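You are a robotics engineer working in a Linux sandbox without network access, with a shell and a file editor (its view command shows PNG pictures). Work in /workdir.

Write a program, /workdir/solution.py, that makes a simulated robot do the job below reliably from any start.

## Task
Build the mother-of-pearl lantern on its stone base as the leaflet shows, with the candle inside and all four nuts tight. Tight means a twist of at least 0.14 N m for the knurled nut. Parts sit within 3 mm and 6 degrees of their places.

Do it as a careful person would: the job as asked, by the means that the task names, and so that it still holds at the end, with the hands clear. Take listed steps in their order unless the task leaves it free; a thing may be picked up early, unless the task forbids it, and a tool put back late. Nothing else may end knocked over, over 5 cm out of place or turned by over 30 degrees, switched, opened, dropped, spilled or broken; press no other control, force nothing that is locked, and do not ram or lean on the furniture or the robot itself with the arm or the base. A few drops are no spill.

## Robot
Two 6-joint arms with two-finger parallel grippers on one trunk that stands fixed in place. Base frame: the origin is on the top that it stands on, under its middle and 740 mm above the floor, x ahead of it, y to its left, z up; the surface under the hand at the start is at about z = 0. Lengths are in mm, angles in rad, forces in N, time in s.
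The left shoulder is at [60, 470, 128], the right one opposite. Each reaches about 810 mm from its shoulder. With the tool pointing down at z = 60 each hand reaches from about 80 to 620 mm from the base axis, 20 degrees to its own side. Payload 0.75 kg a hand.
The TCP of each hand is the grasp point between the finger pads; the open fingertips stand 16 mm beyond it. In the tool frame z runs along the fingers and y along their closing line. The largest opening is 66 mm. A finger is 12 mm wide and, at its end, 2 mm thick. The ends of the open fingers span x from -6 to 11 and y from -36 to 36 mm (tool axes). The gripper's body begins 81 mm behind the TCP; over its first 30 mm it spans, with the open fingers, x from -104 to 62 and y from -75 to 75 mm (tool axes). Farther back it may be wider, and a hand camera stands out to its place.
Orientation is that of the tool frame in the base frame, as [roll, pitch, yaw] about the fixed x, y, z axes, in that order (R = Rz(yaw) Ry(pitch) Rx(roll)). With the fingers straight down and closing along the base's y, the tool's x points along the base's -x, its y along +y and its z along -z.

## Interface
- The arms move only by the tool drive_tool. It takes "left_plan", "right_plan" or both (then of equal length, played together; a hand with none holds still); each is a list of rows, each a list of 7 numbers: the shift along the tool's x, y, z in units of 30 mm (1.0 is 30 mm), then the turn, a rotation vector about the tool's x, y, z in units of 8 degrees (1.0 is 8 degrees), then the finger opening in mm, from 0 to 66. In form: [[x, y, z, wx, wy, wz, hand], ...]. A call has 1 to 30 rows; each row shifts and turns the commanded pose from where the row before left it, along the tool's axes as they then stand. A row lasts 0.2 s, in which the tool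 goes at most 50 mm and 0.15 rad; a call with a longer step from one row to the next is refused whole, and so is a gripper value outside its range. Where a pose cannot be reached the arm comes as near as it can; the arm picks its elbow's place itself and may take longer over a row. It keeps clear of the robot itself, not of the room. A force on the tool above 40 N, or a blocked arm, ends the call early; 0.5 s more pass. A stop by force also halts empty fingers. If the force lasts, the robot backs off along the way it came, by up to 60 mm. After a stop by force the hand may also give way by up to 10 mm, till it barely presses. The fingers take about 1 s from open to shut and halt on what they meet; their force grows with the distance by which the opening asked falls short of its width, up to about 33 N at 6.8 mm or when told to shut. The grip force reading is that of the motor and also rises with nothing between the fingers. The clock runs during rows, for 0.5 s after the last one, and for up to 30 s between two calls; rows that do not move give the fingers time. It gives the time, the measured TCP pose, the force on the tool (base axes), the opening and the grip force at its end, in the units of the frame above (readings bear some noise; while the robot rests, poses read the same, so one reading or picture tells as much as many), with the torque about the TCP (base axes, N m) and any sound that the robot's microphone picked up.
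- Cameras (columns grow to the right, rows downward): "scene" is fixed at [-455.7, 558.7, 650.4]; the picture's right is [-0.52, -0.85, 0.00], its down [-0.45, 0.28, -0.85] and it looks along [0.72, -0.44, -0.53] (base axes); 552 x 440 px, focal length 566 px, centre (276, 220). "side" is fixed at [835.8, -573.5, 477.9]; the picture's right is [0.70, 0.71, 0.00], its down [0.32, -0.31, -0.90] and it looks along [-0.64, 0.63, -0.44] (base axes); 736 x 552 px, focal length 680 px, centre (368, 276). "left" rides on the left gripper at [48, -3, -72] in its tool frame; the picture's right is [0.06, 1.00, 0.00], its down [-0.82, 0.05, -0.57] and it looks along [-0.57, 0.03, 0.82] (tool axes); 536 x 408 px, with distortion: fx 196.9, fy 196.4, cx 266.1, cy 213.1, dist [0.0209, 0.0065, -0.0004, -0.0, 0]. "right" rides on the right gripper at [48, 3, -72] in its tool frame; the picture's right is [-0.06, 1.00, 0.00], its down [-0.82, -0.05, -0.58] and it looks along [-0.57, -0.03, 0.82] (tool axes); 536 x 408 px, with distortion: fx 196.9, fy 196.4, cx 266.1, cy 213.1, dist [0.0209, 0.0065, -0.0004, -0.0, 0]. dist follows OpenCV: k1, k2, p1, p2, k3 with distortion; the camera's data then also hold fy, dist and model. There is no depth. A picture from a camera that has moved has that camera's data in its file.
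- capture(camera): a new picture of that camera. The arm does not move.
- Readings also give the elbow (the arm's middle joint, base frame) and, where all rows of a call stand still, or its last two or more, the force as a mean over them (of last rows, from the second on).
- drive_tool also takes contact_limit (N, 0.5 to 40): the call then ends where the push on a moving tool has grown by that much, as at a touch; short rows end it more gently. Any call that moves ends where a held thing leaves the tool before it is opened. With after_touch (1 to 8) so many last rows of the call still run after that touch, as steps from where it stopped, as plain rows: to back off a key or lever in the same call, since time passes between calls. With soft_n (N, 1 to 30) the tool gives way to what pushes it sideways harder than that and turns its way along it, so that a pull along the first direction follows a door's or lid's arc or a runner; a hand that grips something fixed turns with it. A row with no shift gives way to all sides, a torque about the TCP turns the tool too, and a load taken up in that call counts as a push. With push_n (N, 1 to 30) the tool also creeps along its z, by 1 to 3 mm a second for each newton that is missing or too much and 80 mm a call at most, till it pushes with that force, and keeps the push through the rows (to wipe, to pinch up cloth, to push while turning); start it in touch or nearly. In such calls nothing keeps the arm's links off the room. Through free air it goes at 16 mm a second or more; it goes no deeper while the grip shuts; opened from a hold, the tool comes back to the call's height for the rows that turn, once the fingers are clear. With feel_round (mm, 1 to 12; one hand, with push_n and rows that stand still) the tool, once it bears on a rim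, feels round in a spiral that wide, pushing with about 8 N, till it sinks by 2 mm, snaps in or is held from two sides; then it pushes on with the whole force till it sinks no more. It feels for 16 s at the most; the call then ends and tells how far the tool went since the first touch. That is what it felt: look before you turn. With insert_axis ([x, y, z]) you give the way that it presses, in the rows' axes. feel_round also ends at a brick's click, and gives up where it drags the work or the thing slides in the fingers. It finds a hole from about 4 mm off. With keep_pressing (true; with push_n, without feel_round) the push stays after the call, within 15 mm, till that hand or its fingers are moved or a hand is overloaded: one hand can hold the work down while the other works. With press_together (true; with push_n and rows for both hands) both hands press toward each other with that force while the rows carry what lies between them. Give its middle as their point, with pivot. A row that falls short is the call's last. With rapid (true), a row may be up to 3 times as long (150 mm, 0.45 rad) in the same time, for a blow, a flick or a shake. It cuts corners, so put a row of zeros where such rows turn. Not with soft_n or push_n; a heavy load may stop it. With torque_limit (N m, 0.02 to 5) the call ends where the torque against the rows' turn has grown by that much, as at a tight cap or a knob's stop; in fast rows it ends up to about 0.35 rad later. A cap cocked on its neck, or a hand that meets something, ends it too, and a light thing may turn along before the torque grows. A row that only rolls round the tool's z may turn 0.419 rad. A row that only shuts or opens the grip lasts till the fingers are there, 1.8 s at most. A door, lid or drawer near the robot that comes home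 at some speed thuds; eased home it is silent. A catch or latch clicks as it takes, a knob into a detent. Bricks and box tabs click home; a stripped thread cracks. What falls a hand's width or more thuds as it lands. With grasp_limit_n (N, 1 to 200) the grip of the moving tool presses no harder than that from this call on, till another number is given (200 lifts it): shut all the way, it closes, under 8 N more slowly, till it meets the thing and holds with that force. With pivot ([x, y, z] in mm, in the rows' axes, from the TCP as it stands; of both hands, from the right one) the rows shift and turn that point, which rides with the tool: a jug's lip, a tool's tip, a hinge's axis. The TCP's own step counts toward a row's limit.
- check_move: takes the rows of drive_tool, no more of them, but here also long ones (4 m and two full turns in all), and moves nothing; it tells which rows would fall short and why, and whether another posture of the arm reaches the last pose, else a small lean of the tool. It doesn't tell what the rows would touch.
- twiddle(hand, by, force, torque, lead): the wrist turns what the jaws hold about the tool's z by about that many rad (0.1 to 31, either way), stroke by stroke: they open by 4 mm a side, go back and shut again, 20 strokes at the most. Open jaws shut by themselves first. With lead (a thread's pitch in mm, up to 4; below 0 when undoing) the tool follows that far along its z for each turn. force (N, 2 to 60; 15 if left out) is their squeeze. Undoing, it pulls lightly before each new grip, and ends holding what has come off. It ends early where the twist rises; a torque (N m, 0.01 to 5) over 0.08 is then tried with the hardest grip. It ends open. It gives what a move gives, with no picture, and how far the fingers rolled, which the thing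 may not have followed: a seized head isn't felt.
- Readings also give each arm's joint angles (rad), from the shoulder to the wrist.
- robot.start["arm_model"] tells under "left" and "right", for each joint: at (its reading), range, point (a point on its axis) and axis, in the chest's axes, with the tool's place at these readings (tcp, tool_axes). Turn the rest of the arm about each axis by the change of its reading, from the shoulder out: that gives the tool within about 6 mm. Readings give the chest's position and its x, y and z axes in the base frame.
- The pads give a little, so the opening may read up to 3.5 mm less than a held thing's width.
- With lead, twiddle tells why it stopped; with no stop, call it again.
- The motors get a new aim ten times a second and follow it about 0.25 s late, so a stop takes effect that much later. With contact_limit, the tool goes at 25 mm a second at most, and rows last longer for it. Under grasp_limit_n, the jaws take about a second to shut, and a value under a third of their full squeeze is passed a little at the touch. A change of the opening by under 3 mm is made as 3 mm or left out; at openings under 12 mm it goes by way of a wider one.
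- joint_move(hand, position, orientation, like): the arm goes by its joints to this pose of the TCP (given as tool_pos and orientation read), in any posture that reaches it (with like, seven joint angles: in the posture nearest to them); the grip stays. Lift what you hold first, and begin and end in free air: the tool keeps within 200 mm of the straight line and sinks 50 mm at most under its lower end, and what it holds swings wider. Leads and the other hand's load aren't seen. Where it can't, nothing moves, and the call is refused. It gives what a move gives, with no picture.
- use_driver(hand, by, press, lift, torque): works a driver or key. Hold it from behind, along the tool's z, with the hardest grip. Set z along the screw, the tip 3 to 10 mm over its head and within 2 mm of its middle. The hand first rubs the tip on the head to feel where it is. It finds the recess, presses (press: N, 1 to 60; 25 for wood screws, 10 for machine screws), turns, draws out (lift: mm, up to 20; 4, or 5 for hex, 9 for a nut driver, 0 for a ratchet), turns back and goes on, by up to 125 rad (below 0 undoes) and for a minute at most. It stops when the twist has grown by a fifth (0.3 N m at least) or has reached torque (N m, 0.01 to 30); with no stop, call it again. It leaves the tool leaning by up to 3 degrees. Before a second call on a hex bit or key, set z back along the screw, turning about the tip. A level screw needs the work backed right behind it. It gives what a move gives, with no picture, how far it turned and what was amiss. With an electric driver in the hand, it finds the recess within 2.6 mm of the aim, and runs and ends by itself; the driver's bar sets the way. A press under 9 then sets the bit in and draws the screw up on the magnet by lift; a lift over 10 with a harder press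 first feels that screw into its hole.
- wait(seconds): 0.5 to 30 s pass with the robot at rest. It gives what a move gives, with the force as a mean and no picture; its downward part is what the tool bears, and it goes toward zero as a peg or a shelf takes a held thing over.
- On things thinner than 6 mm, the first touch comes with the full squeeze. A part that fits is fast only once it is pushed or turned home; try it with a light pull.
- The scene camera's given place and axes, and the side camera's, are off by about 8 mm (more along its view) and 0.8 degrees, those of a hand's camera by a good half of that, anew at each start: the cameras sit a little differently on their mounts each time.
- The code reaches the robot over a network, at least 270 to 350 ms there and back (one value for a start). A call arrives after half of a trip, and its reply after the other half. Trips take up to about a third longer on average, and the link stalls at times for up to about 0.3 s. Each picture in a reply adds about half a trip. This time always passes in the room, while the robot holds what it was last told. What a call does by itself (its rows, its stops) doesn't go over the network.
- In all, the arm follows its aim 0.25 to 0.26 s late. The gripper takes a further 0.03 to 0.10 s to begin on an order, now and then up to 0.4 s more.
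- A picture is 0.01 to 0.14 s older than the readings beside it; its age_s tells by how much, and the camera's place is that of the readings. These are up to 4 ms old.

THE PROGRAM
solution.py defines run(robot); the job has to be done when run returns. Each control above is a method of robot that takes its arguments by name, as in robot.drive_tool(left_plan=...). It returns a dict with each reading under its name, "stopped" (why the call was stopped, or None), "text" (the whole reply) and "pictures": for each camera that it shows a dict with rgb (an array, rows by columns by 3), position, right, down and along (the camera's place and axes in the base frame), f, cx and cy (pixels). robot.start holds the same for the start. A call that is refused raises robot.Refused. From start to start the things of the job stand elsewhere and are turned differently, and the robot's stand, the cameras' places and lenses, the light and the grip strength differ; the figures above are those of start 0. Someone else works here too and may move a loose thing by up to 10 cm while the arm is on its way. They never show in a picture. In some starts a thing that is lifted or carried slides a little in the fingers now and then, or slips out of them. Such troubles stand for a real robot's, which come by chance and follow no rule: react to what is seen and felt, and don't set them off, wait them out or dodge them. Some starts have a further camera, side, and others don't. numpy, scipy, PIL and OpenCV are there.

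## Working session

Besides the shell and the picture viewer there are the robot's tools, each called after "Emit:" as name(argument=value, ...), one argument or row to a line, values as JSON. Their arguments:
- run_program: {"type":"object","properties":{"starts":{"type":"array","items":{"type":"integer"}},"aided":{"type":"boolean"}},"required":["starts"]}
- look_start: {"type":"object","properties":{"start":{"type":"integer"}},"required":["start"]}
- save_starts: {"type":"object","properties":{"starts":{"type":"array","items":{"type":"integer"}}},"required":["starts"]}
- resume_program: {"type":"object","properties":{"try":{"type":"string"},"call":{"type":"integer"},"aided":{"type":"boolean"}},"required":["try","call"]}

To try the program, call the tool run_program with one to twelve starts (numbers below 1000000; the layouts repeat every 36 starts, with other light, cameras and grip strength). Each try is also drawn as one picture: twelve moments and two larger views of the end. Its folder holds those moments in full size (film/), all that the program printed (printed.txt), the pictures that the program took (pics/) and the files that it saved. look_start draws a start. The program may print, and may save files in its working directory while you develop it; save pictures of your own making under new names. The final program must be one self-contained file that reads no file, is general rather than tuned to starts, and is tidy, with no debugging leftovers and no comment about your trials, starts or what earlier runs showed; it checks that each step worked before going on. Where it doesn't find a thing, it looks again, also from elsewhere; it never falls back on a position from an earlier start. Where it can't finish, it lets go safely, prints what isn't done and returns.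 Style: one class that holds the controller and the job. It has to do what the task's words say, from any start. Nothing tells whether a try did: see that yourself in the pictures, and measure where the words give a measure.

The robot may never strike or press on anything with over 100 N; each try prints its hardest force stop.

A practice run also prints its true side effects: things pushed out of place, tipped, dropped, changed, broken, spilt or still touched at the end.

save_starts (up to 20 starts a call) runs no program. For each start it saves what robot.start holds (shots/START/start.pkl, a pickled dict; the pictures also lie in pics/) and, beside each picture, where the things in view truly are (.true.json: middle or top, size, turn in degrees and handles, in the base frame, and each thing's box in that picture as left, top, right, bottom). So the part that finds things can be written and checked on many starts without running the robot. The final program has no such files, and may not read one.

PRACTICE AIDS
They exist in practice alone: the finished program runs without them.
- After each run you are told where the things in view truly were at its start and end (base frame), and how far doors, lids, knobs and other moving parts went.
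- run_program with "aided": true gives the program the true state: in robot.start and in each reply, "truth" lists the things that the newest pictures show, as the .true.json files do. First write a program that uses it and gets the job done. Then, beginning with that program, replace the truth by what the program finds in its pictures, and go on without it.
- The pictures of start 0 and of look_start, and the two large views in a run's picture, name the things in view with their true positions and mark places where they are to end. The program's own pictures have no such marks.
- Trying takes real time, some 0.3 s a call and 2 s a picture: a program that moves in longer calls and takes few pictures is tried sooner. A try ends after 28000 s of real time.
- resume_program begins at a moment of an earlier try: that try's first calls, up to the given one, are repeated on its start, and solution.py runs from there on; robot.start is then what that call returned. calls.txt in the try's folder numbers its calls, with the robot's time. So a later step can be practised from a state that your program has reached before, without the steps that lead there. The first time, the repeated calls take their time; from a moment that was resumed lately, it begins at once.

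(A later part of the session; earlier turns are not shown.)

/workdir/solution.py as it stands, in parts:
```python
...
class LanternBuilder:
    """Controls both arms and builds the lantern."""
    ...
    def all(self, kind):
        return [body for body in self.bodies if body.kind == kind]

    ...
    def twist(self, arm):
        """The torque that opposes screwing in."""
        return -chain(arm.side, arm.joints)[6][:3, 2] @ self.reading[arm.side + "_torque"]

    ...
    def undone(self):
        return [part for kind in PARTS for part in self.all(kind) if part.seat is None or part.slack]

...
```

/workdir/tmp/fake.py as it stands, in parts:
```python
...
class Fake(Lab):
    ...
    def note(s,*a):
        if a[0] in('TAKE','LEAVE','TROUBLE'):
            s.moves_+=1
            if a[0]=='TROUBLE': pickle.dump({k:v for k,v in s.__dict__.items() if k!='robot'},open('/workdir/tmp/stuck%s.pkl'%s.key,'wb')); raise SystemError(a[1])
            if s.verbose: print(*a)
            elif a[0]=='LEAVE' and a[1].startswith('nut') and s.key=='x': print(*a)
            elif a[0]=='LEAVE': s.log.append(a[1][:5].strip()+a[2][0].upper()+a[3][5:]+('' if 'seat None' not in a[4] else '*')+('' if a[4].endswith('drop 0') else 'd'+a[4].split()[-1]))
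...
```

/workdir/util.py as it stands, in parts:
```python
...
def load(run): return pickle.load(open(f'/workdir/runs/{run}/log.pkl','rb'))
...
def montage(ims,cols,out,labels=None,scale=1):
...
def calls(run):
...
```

View /workdir/tmp/a.jpg

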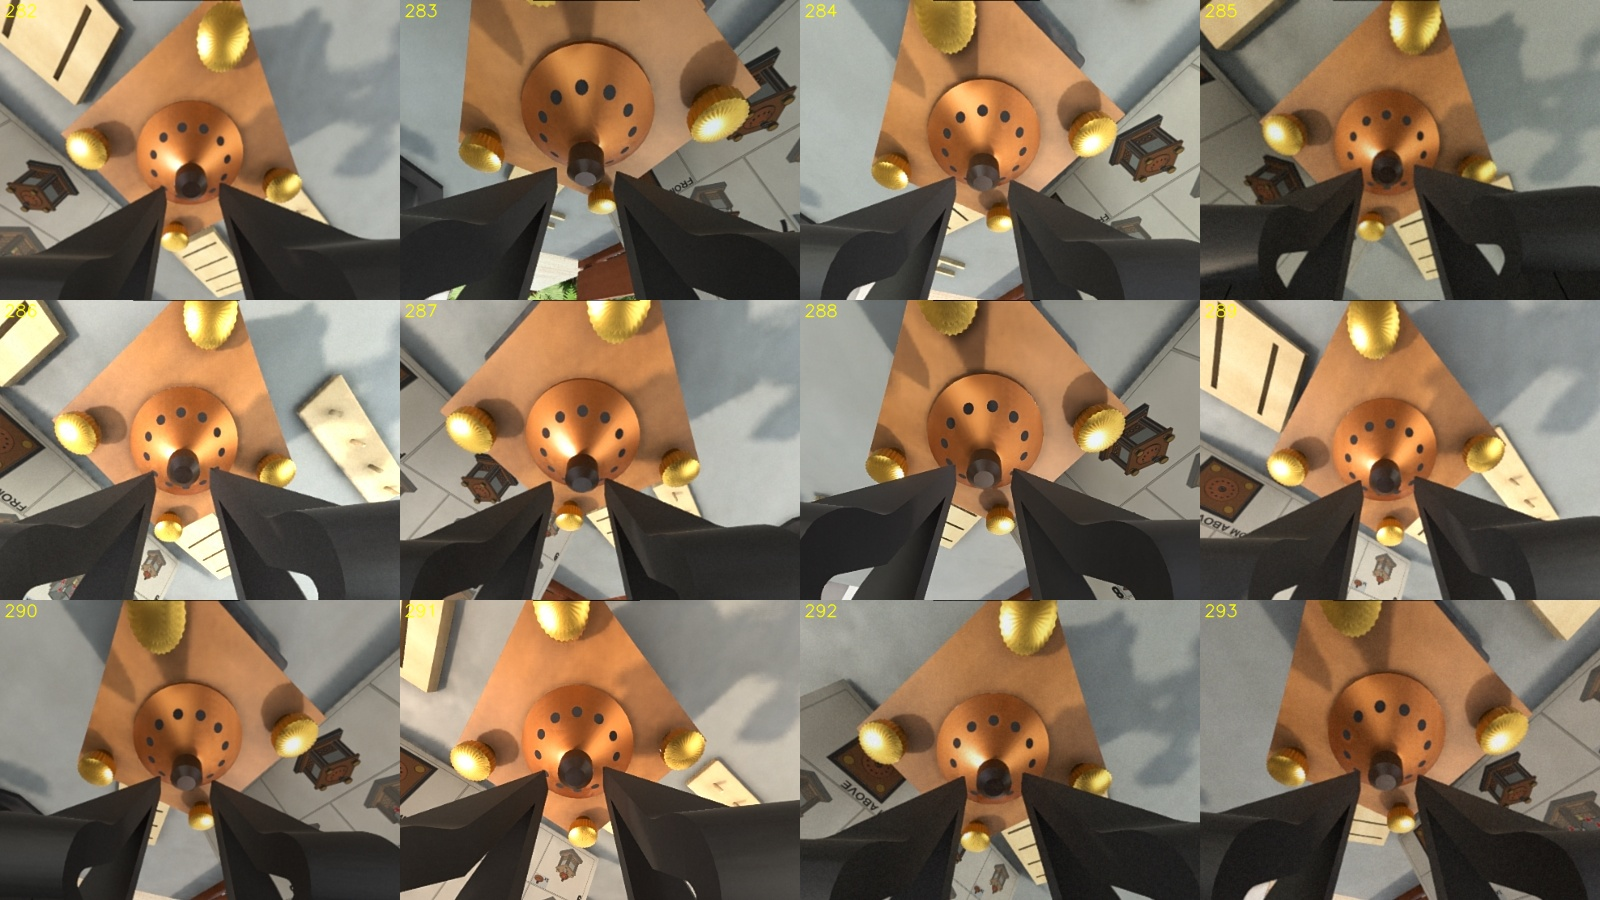

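```bash
cd /workdir && cat > tmp/pick.py <<'E'
import sys,glob; sys.path.insert(0,'/workdir')
from util import *
ims=[];ns=[]
for run,ts in (('039_start286',(300,700,1150,1250)),('039_start293',(150,250,600,1000))):
    T={int(l.split()[0]):float(l.split()[1]) for l in open(f'/workdir/runs/{run}/calls.txt')}
    fs=sorted((f for f in glob.glob(f'/workdir/runs/{run}/pics/*.png') if 'left' in f or 'right' in f),key=lambda f:int(f.split('/')[-1].split('_')[0]))
    for t in ts:
        f=min(fs,key=lambda f:abs(T.get(int(f.split('/')[-1].split('_')[0]),0)-t))
        ims.append(cv2.imread(f)[0:300,80:480]); ns.append(run[-3:]+' %ds'%t)
montage(ims,4,'/workdir/tmp/a.jpg',ns,1.0)
E
python tmp/pick.py; awk '{print $3}' runs/039_start292/calls.txt | sort | uniq -c; grep -n "joint_move" -A1 runs/039_start292/calls.txt | awk -F'[:-]' '{print $2}' | paste -sd' ' | cut -c1-10
```

```text
   1132 s
1 1.4 s jo
```

View /workdir/tmp/a.jpg

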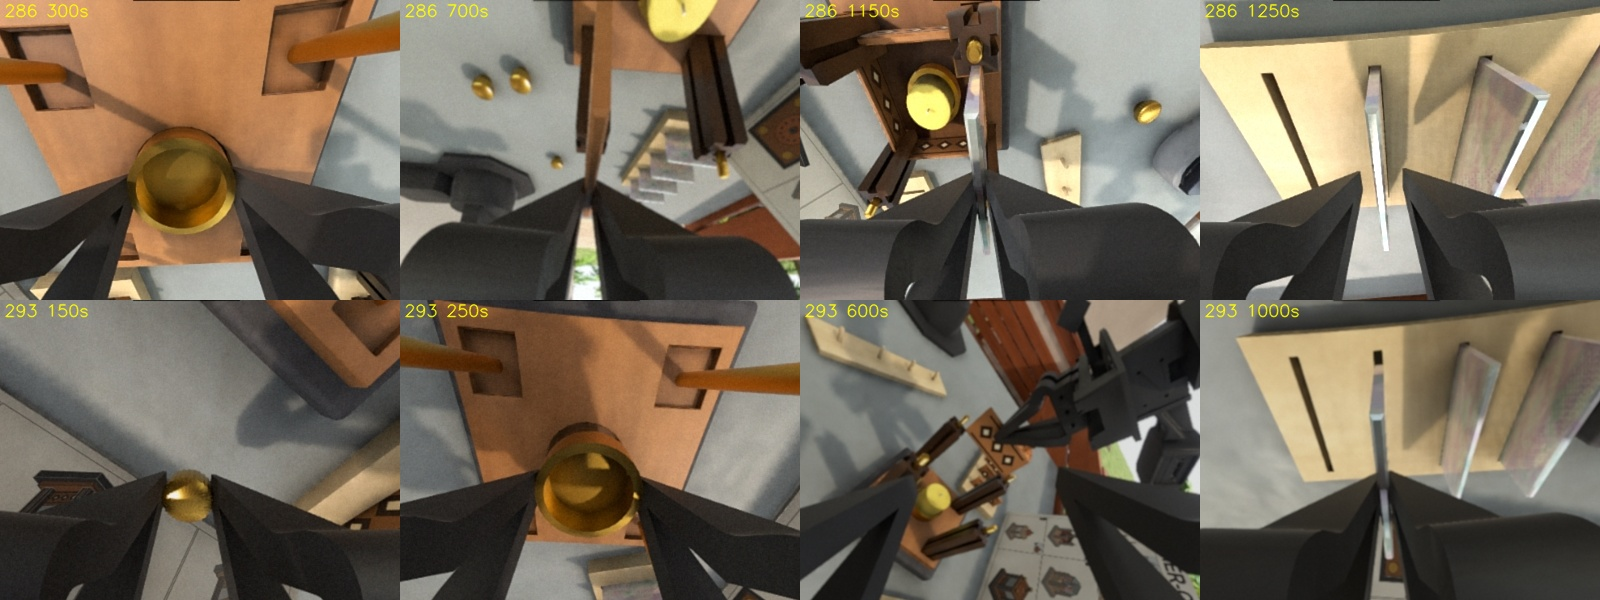

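View /workdir/runs/039_start292/film.png

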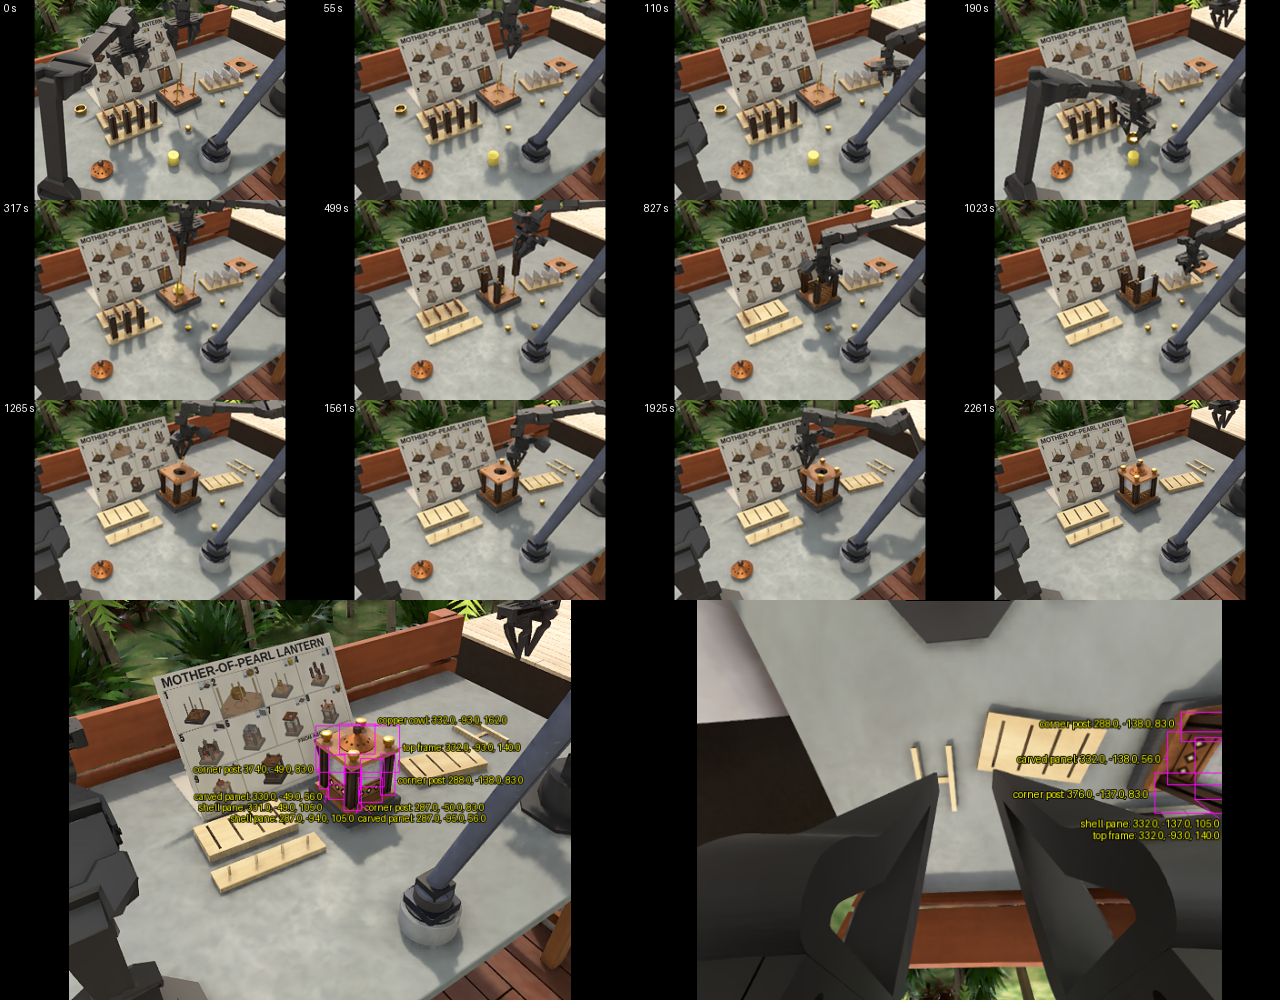

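```bash
cd /workdir && python - <<'E'
for run in ('039_start292','039_start289'):
    C=[(int(l.split()[0]),float(l.split()[1]),l.split()[3]) for l in open(f'runs/{run}/calls.txt')]
    for i in range(1,len(C)-3):
        if C[i][2]=='joint_move' and C[i-1][2]=='drive_tool' and C[i+1][2]=='drive_tool' and C[i+1][1]-C[i][1]<1.6 and C[i+2][2]!='capture':
            print(run,' | '.join('%d %.1f %s'%(c[0],c[1],c[2][:5]) for c in C[i-3:i+4]))
E
```

```text
039_start292 54 87.7 captu | 55 103.4 joint | 56 107.5 drive | 57 108.5 joint | 58 109.8 drive | 59 114.5 joint | 60 118.8 drive
039_start292 730 1431.3 drive | 731 1432.9 drive | 732 1436.1 drive | 733 1437.2 joint | 734 1438.3 drive | 735 1439.4 drive | 736 1440.4 drive
039_start292 819 1631.4 drive | 820 1633.0 drive | 821 1635.4 drive | 822 1636.5 joint | 823 1637.5 drive | 824 1638.7 drive | 825 1639.7 drive
039_start292 911 1849.0 drive | 912 1850.5 drive | 913 1852.8 drive | 914 1853.8 joint | 915 1854.9 drive | 916 1855.9 drive | 917 1857.0 drive
039_start292 1037 2101.4 drive | 1038 2103.1 drive | 1039 2109.6 drive | 1040 2110.6 joint | 1041 2111.7 drive | 1042 2112.7 drive | 1043 2113.8 drive
039_start292 1061 2135.1 drive | 1062 2135.5 captu | 1063 2138.2 drive | 1064 2139.3 joint | 1065 2140.5 drive | 1066 2142.6 drive | 1067 2143.9 joint
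039_start292 1074 2152.2 drive | 1075 2153.8 drive | 1076 2155.2 drive | 1077 2156.2 joint | 1078 2157.4 drive | 1079 2158.5 drive | 1080 2159.6 drive
039_start289 733 1530.2 drive | 734 1531.7 drive | 735 1536.0 drive | 736 1537.2 joint | 737 1538.3 drive | 738 1539.5 drive | 739 1540.6 drive
039_start289 821 1744.8 drive | 822 1746.4 drive | 823 1751.0 drive | 824 1752.1 joint | 825 1753.2 drive | 826 1754.3 drive | 827 1755.4 drive
039_start289 918 1989.6 drive | 919 1991.3 drive | 920 1994.5 drive | 921 1995.6 joint | 922 1996.7 drive | 923 1997.8 drive | 924 1998.9 drive
039_start289 1016 2217.1 drive | 1017 2218.9 drive | 1018 2222.1 drive | 1019 2223.2 joint | 1020 2224.3 drive | 1021 2225.4 drive | 1022 2226.4 drive
```

```bash
cd /workdir && sed -n '50,66p' runs/039_start292/calls.txt | paste -sd'|'; sed -n '1036,1080p' runs/039_start292/calls.txt | cut -c1-20 | paste -sd'|'; python - <<'E'
import sys,glob,json; sys.path.insert(0,'/workdir')
from util import *
run='039_start292'
fs=sorted((f for f in glob.glob(f'/workdir/runs/{run}/pics/*.png') if 'left' in f or 'right' in f),key=lambda f:int(f.split('/')[-1].split('_')[0]))
N=lambda f:int(f.split('/')[-1].split('_')[0])
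sel=[f for f in fs if 54<=N(f)<=66 or 1030<=N(f)<=1073]
for f in sel:
    j=json.load(open(f[:-4]+'.json')); print(N(f),np.round(j['position']),np.round(j['along'],2))
montage([cv2.imread(f)[0:330,60:480] for f in sel][:12],4,'/workdir/tmp/a.jpg',[str(N(f)) for f in sel][:12],0.9)
E
```

```text
50 83.3 s drive_tool|51 83.6 s capture|52 84.8 s joint_move|53 87.3 s drive_tool|54 87.7 s capture|55 103.4 s joint_move|56 107.5 s drive_tool|57 108.5 s joint_move|58 109.8 s drive_tool|59 114.5 s joint_move|60 118.8 s drive_tool|61 119.1 s capture|62 121.6 s drive_tool|63 122.0 s capture|64 123.7 s drive_tool|65 126.5 s drive_tool|66 126.9 s capture
1036 2099.9 s captur|1037 2101.4 s drive_|1038 2103.1 s drive_|1039 2109.6 s drive_|1040 2110.6 s joint_|1041 2111.7 s drive_|1042 2112.7 s drive_|1043 2113.8 s drive_|1044 2114.9 s drive_|1045 2116.0 s drive_|1046 2117.0 s drive_|1047 2118.0 s drive_|1048 2119.2 s drive_|1049 2120.2 s drive_|1050 2121.3 s drive_|1051 2122.3 s drive_|1052 2123.4 s drive_|1053 2124.5 s drive_|1054 2125.5 s drive_|1055 2126.6 s drive_|1056 2127.6 s drive_|1057 2128.7 s drive_|1058 2130.1 s drive_|1059 2131.2 s joint_|1060 2132.8 s drive_|1061 2135.1 s drive_|1062 2135.5 s captur|1063 2138.2 s drive_|1064 2139.3 s joint_|1065 2140.5 s drive_|1066 2142.6 s drive_|1067 2143.9 s joint_|1068 2145.4 s drive_|1069 2145.7 s captur|1070 2148.6 s drive_|1071 2149.0 s captur|1072 2150.5 s drive_|1073 2150.9 s captur|1074 2152.2 s drive_|1075 2153.8 s drive_|1076 2155.2 s drive_|1077 2156.2 s joint_|1078 2157.4 s drive_|1079 2158.5 s drive_|1080 2159.6 s drive_
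56 [ 392. -275.  327.] [ 0.68  0.35 -0.64]
60 [ 429. -435.  340.] [ 0.38 -0.43 -0.82]
64 [ 370. -434.  348.] [ 0.24 -0.43 -0.87]
1033 [424. -46. 268.] [-0.59 -0.25 -0.77]
1035 [426. -43. 249.] [-0.57 -0.23 -0.79]
1037 [425. -45. 244.] [-0.58 -0.24 -0.78]
1039 [423. -48. 242.] [-0.59 -0.25 -0.77]
1041 [424. -46. 245.] [-0.58 -0.24 -0.78]
1047 [425. -45. 248.] [-0.58 -0.23 -0.78]
1049 [426. -44. 239.] [-0.58 -0.24 -0.78]
1051 [424. -48. 242.] [-0.59 -0.25 -0.77]
1053 [425. -46. 244.] [-0.58 -0.23 -0.78]
1059 [425. -45. 250.] [-0.57 -0.23 -0.79]
1061 [426. -46. 238.] [-0.6  -0.22 -0.77]
1067 [426. -42. 243.] [-0.58 -0.24 -0.78]
1069 [426. -46. 240.] [-0.59 -0.21 -0.78]
1072 [425. -48. 240.] [-0.6  -0.22 -0.77]
```

View /workdir/tmp/a.jpg

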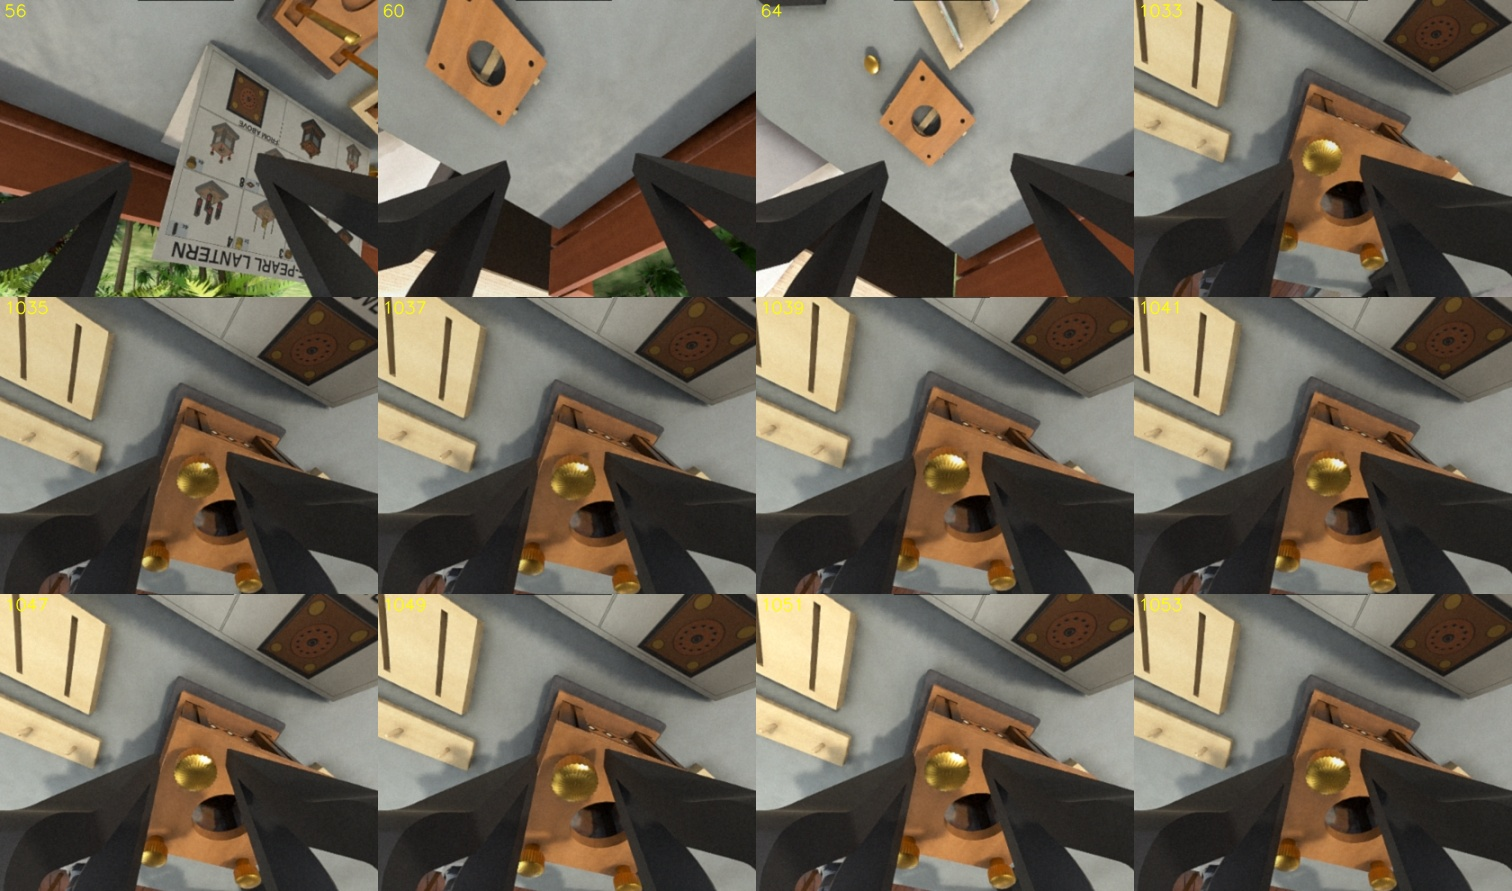

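```bash
cd /workdir; python - <<'E'
import sys,glob,re,collections; sys.path.insert(0,'/workdir')
from util import *
c=collections.Counter()
for d in sorted(glob.glob('/workdir/runs/03[68]_start*')):
    st,cs=calls(d.split('/')[-1])
    for name,kw,out in cs:
        if isinstance(out,dict):
            for l in out['text'].splitlines():
                if re.search('sound|crack|thud|click|heard',l,re.I): c[re.sub(r'[\d.]+','#',l)[:100]]+=1
print(c.most_common(10))
E
grep -B26 "tight at" runs/038_start276/printed.txt | tail -28 | cut -c1-110; ls tmp/*.py | xargs -n1 basename | paste -sd' '
```

```text
[]
--
1019   nut at 4.0 share 0.83 [-0.5 -0.8 -0.4] base (326.3 1.8 0.0 | 0.0 0.0 1.2)
1022   roll 2.70 -> 2.691 20.7 [0.3, -0.5, -0.3] twist 0.05 
1024   roll -2.70 -> -2.690 35.7 [9.9, -16.1, 6.7] twist -0.04 
1025   nut at 3.0 share 0.64 [ 0.7 -0.2 -2.7] base (326.3 1.8 0.0 | 0.0 0.0 1.4)
1028   roll 2.70 -> 2.693 20.4 [-12.5, 19.8, -11.8] twist 0.01 
1030   roll -2.70 -> -2.691 35.4 [11.3, -15.0, 6.0] twist -0.04 
1031   nut at 2.2 share 0.74 [ 1.   1.3 -1.9] base (326.1 2.0 0.0 | 0.0 0.0 1.3)
1033   nut at 2.2 share 0.69 [0.  1.8 1.2] base (326.2 2.1 0.0 | 0.0 0.0 1.3)
1036   roll 2.70 -> 2.691 20.4 [-0.2, 0.3, -0.8] twist 0.03 
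1038   roll -2.70 -> -2.691 36.3 [9.9, -13.1, 6.5] twist -0.04 
1039   nut at 1.4 share 0.88 [ 0.9  1.5 -2.5] base (325.9 2.7 0.0 | 0.0 0.0 1.8)
1041   nut at 1.4 share 0.76 [ 0.   2.  -1.9] base (325.9 2.6 0.0 | 0.0 0.0 1.8)
1043   nut at 1.4 share 0.88 [1.6 0.2 0.3] base (325.9 2.6 0.0 | 0.0 0.0 1.9)
1045   nut at 1.3 share 0.69 [ 0.3 -0.   0.4] base (325.9 2.6 0.0 | 0.0 0.0 1.9)
1050   roll 2.70 -> 2.688 20.4 [12.3, -15.6, 8.5] twist 0.06 
1052   roll -2.70 -> -2.695 36.3 [5.6, -8.4, 3.2] twist -0.02 
1053   nut at 0.4 share 0.75 [ 1.1  0.8 -0.3] base (325.8 2.5 0.0 | 0.0 0.0 1.9)
1055   nut at 0.4 share 0.68 [ 0.2  1.2 -0.5] base (325.9 2.6 0.0 | 0.0 0.0 1.8)
1058   roll 2.70 -> -1.443 20.7 [6.8, -9.7, 6.1] twist -0.20 STOP
1060   roll -1.42 -> -1.440 20.7 [-9.8, 14.2, -2.2] twist 0.23 
1061   roll -1.40 -> -1.414 20.7 [4.0, -4.9, 2.7] twist 0.21 
1062   roll -1.37 -> -1.388 20.7 [-15.0, 21.9, -14.1] twist 0.28 
1063   roll -1.35 -> -1.367 20.7 [-9.7, 13.6, -2.6] twist 0.31 
1064   roll -1.32 -> -1.340 20.7 [-15.0, 21.6, -8.9] twist 0.32 
1065   roll -1.30 -> -1.318 20.7 [-14.1, 21.3, -7.9] twist 0.29 
1067   roll -2.70 -> -2.688 35.7 [-6.3, 6.9, -4.7] twist -0.04 
1068   tight at 0.3, twist 0.301 base (326.1 2.7 0.0 | 0.0 0.0 1.8)
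_res.py addlay.py bshare.py c15.py col.py crop.py d115.py dbgtravel.py disc.py disc2.py disc3.py disc4.py drag.py drag2.py drops.py e1.py e2.py e3.py e4.py ed.py ed1.py ed2.py ed3.py endm.py f2.py fake.py fallen.py fallen2.py final_034.py final_039.py fing.py fing2.py fitnut.py fitpost.py fric.py fuzz.py fuzz2.py g2.py go1.py go2.py go3.py held1.py held2.py lay.py lays.py leant.py lefts.py loop.py moved.py near.py nfw.py nutv.py off.py p244.py p244b.py pair.py pick.py probe.py probe_an.py probe_fit.py probe_fit2.py pulls.py pulls2.py pulls3.py rel.py short.py short2.py short3.py short9.py slide.py slide2.py slide3.py st1.py st2.py st3.py st4.py st5.py st6.py strk2.py strk3.py strk4.py strokes.py t1.py t2.py t265.py t3.py t4.py t5.py t6.py t7.py t8.py t9.py tidy1.py top.py track.py tumble.py tw.py twists.py twists2.py w31.py w31b.py wall.py why.py x1.py x_topple.py
```

```bash
cd /workdir && cat > tmp/x_recheck.py <<'E'

_roll, _advance = LanternBuilder.roll, LanternBuilder.advance
def _roll2(s, arm, wrist, stride=0.2, **limits):
    if getattr(s, 'recheck', None) and limits.get('torque_limit') == 0.12:
        name, s.recheck = s.recheck, None
        tw, q = [], []
        for k in range(9):
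            _roll(s, arm, arm.aim[5] - 0.025); tw.append(-s.twist(arm)); q.append(arm.joints[5])
        s.note('UNDO', name, arm.side, np.round(tw, 2), 'turned %.3f' % (q[0] - q[-1]))
    return _roll(s, arm, wrist, stride, **limits)
def _advance2(s, loose):
    s.__dict__.setdefault('rechecked', [])
    if [p.kind for p in s.undone()] == ['cowl'] and not any(a.held for a in s.arms.values()):
        for nut in s.all('nut'):
            if nut.name not in s.rechecked:
                s.rechecked.append(nut.name); s.recheck = nut.name; nut.slack = True
                return _advance(s, [nut])
    return _advance(s, loose)
LanternBuilder.roll, LanternBuilder.advance = _roll2, _advance2
E
cat mk.py; python mk.py dev tmp/x_recheck.py && tail -25 solution.py | head -5 && python -c "import solution" && rm -rf __pycache__
```

```text
"""mk.py [dev|final] [extra file]: joins src/*.py into solution.py"""
import sys,glob,re
mode=sys.argv[1] if len(sys.argv)>1 else 'dev'
src=''.join(open(f).read() for f in sorted(glob.glob('/workdir/src/[a-z]_*.py')))
if mode=='final':
    src=''.join(l for l in src.splitlines(True) if not l.rstrip().endswith('# DEV'))
    open('/workdir/solution.py','w').write(src)
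else:
    open('/workdir/core.py','w').write(src)
    if mode=='dev':
        extra=''.join(open(f).read() for f in sys.argv[2:])
        open('/workdir/solution.py','w').write(src+open('/workdir/dev.py').read()+extra)
        main(rec)
    except Exception:
        print(_tb.format_exc()[-400:])
    finally:
        _pickle.dump((robot.start, rec.calls), open('calls.pkl', 'wb')); _pickle.dump(_moves, open('moves.pkl', 'wb'))
```

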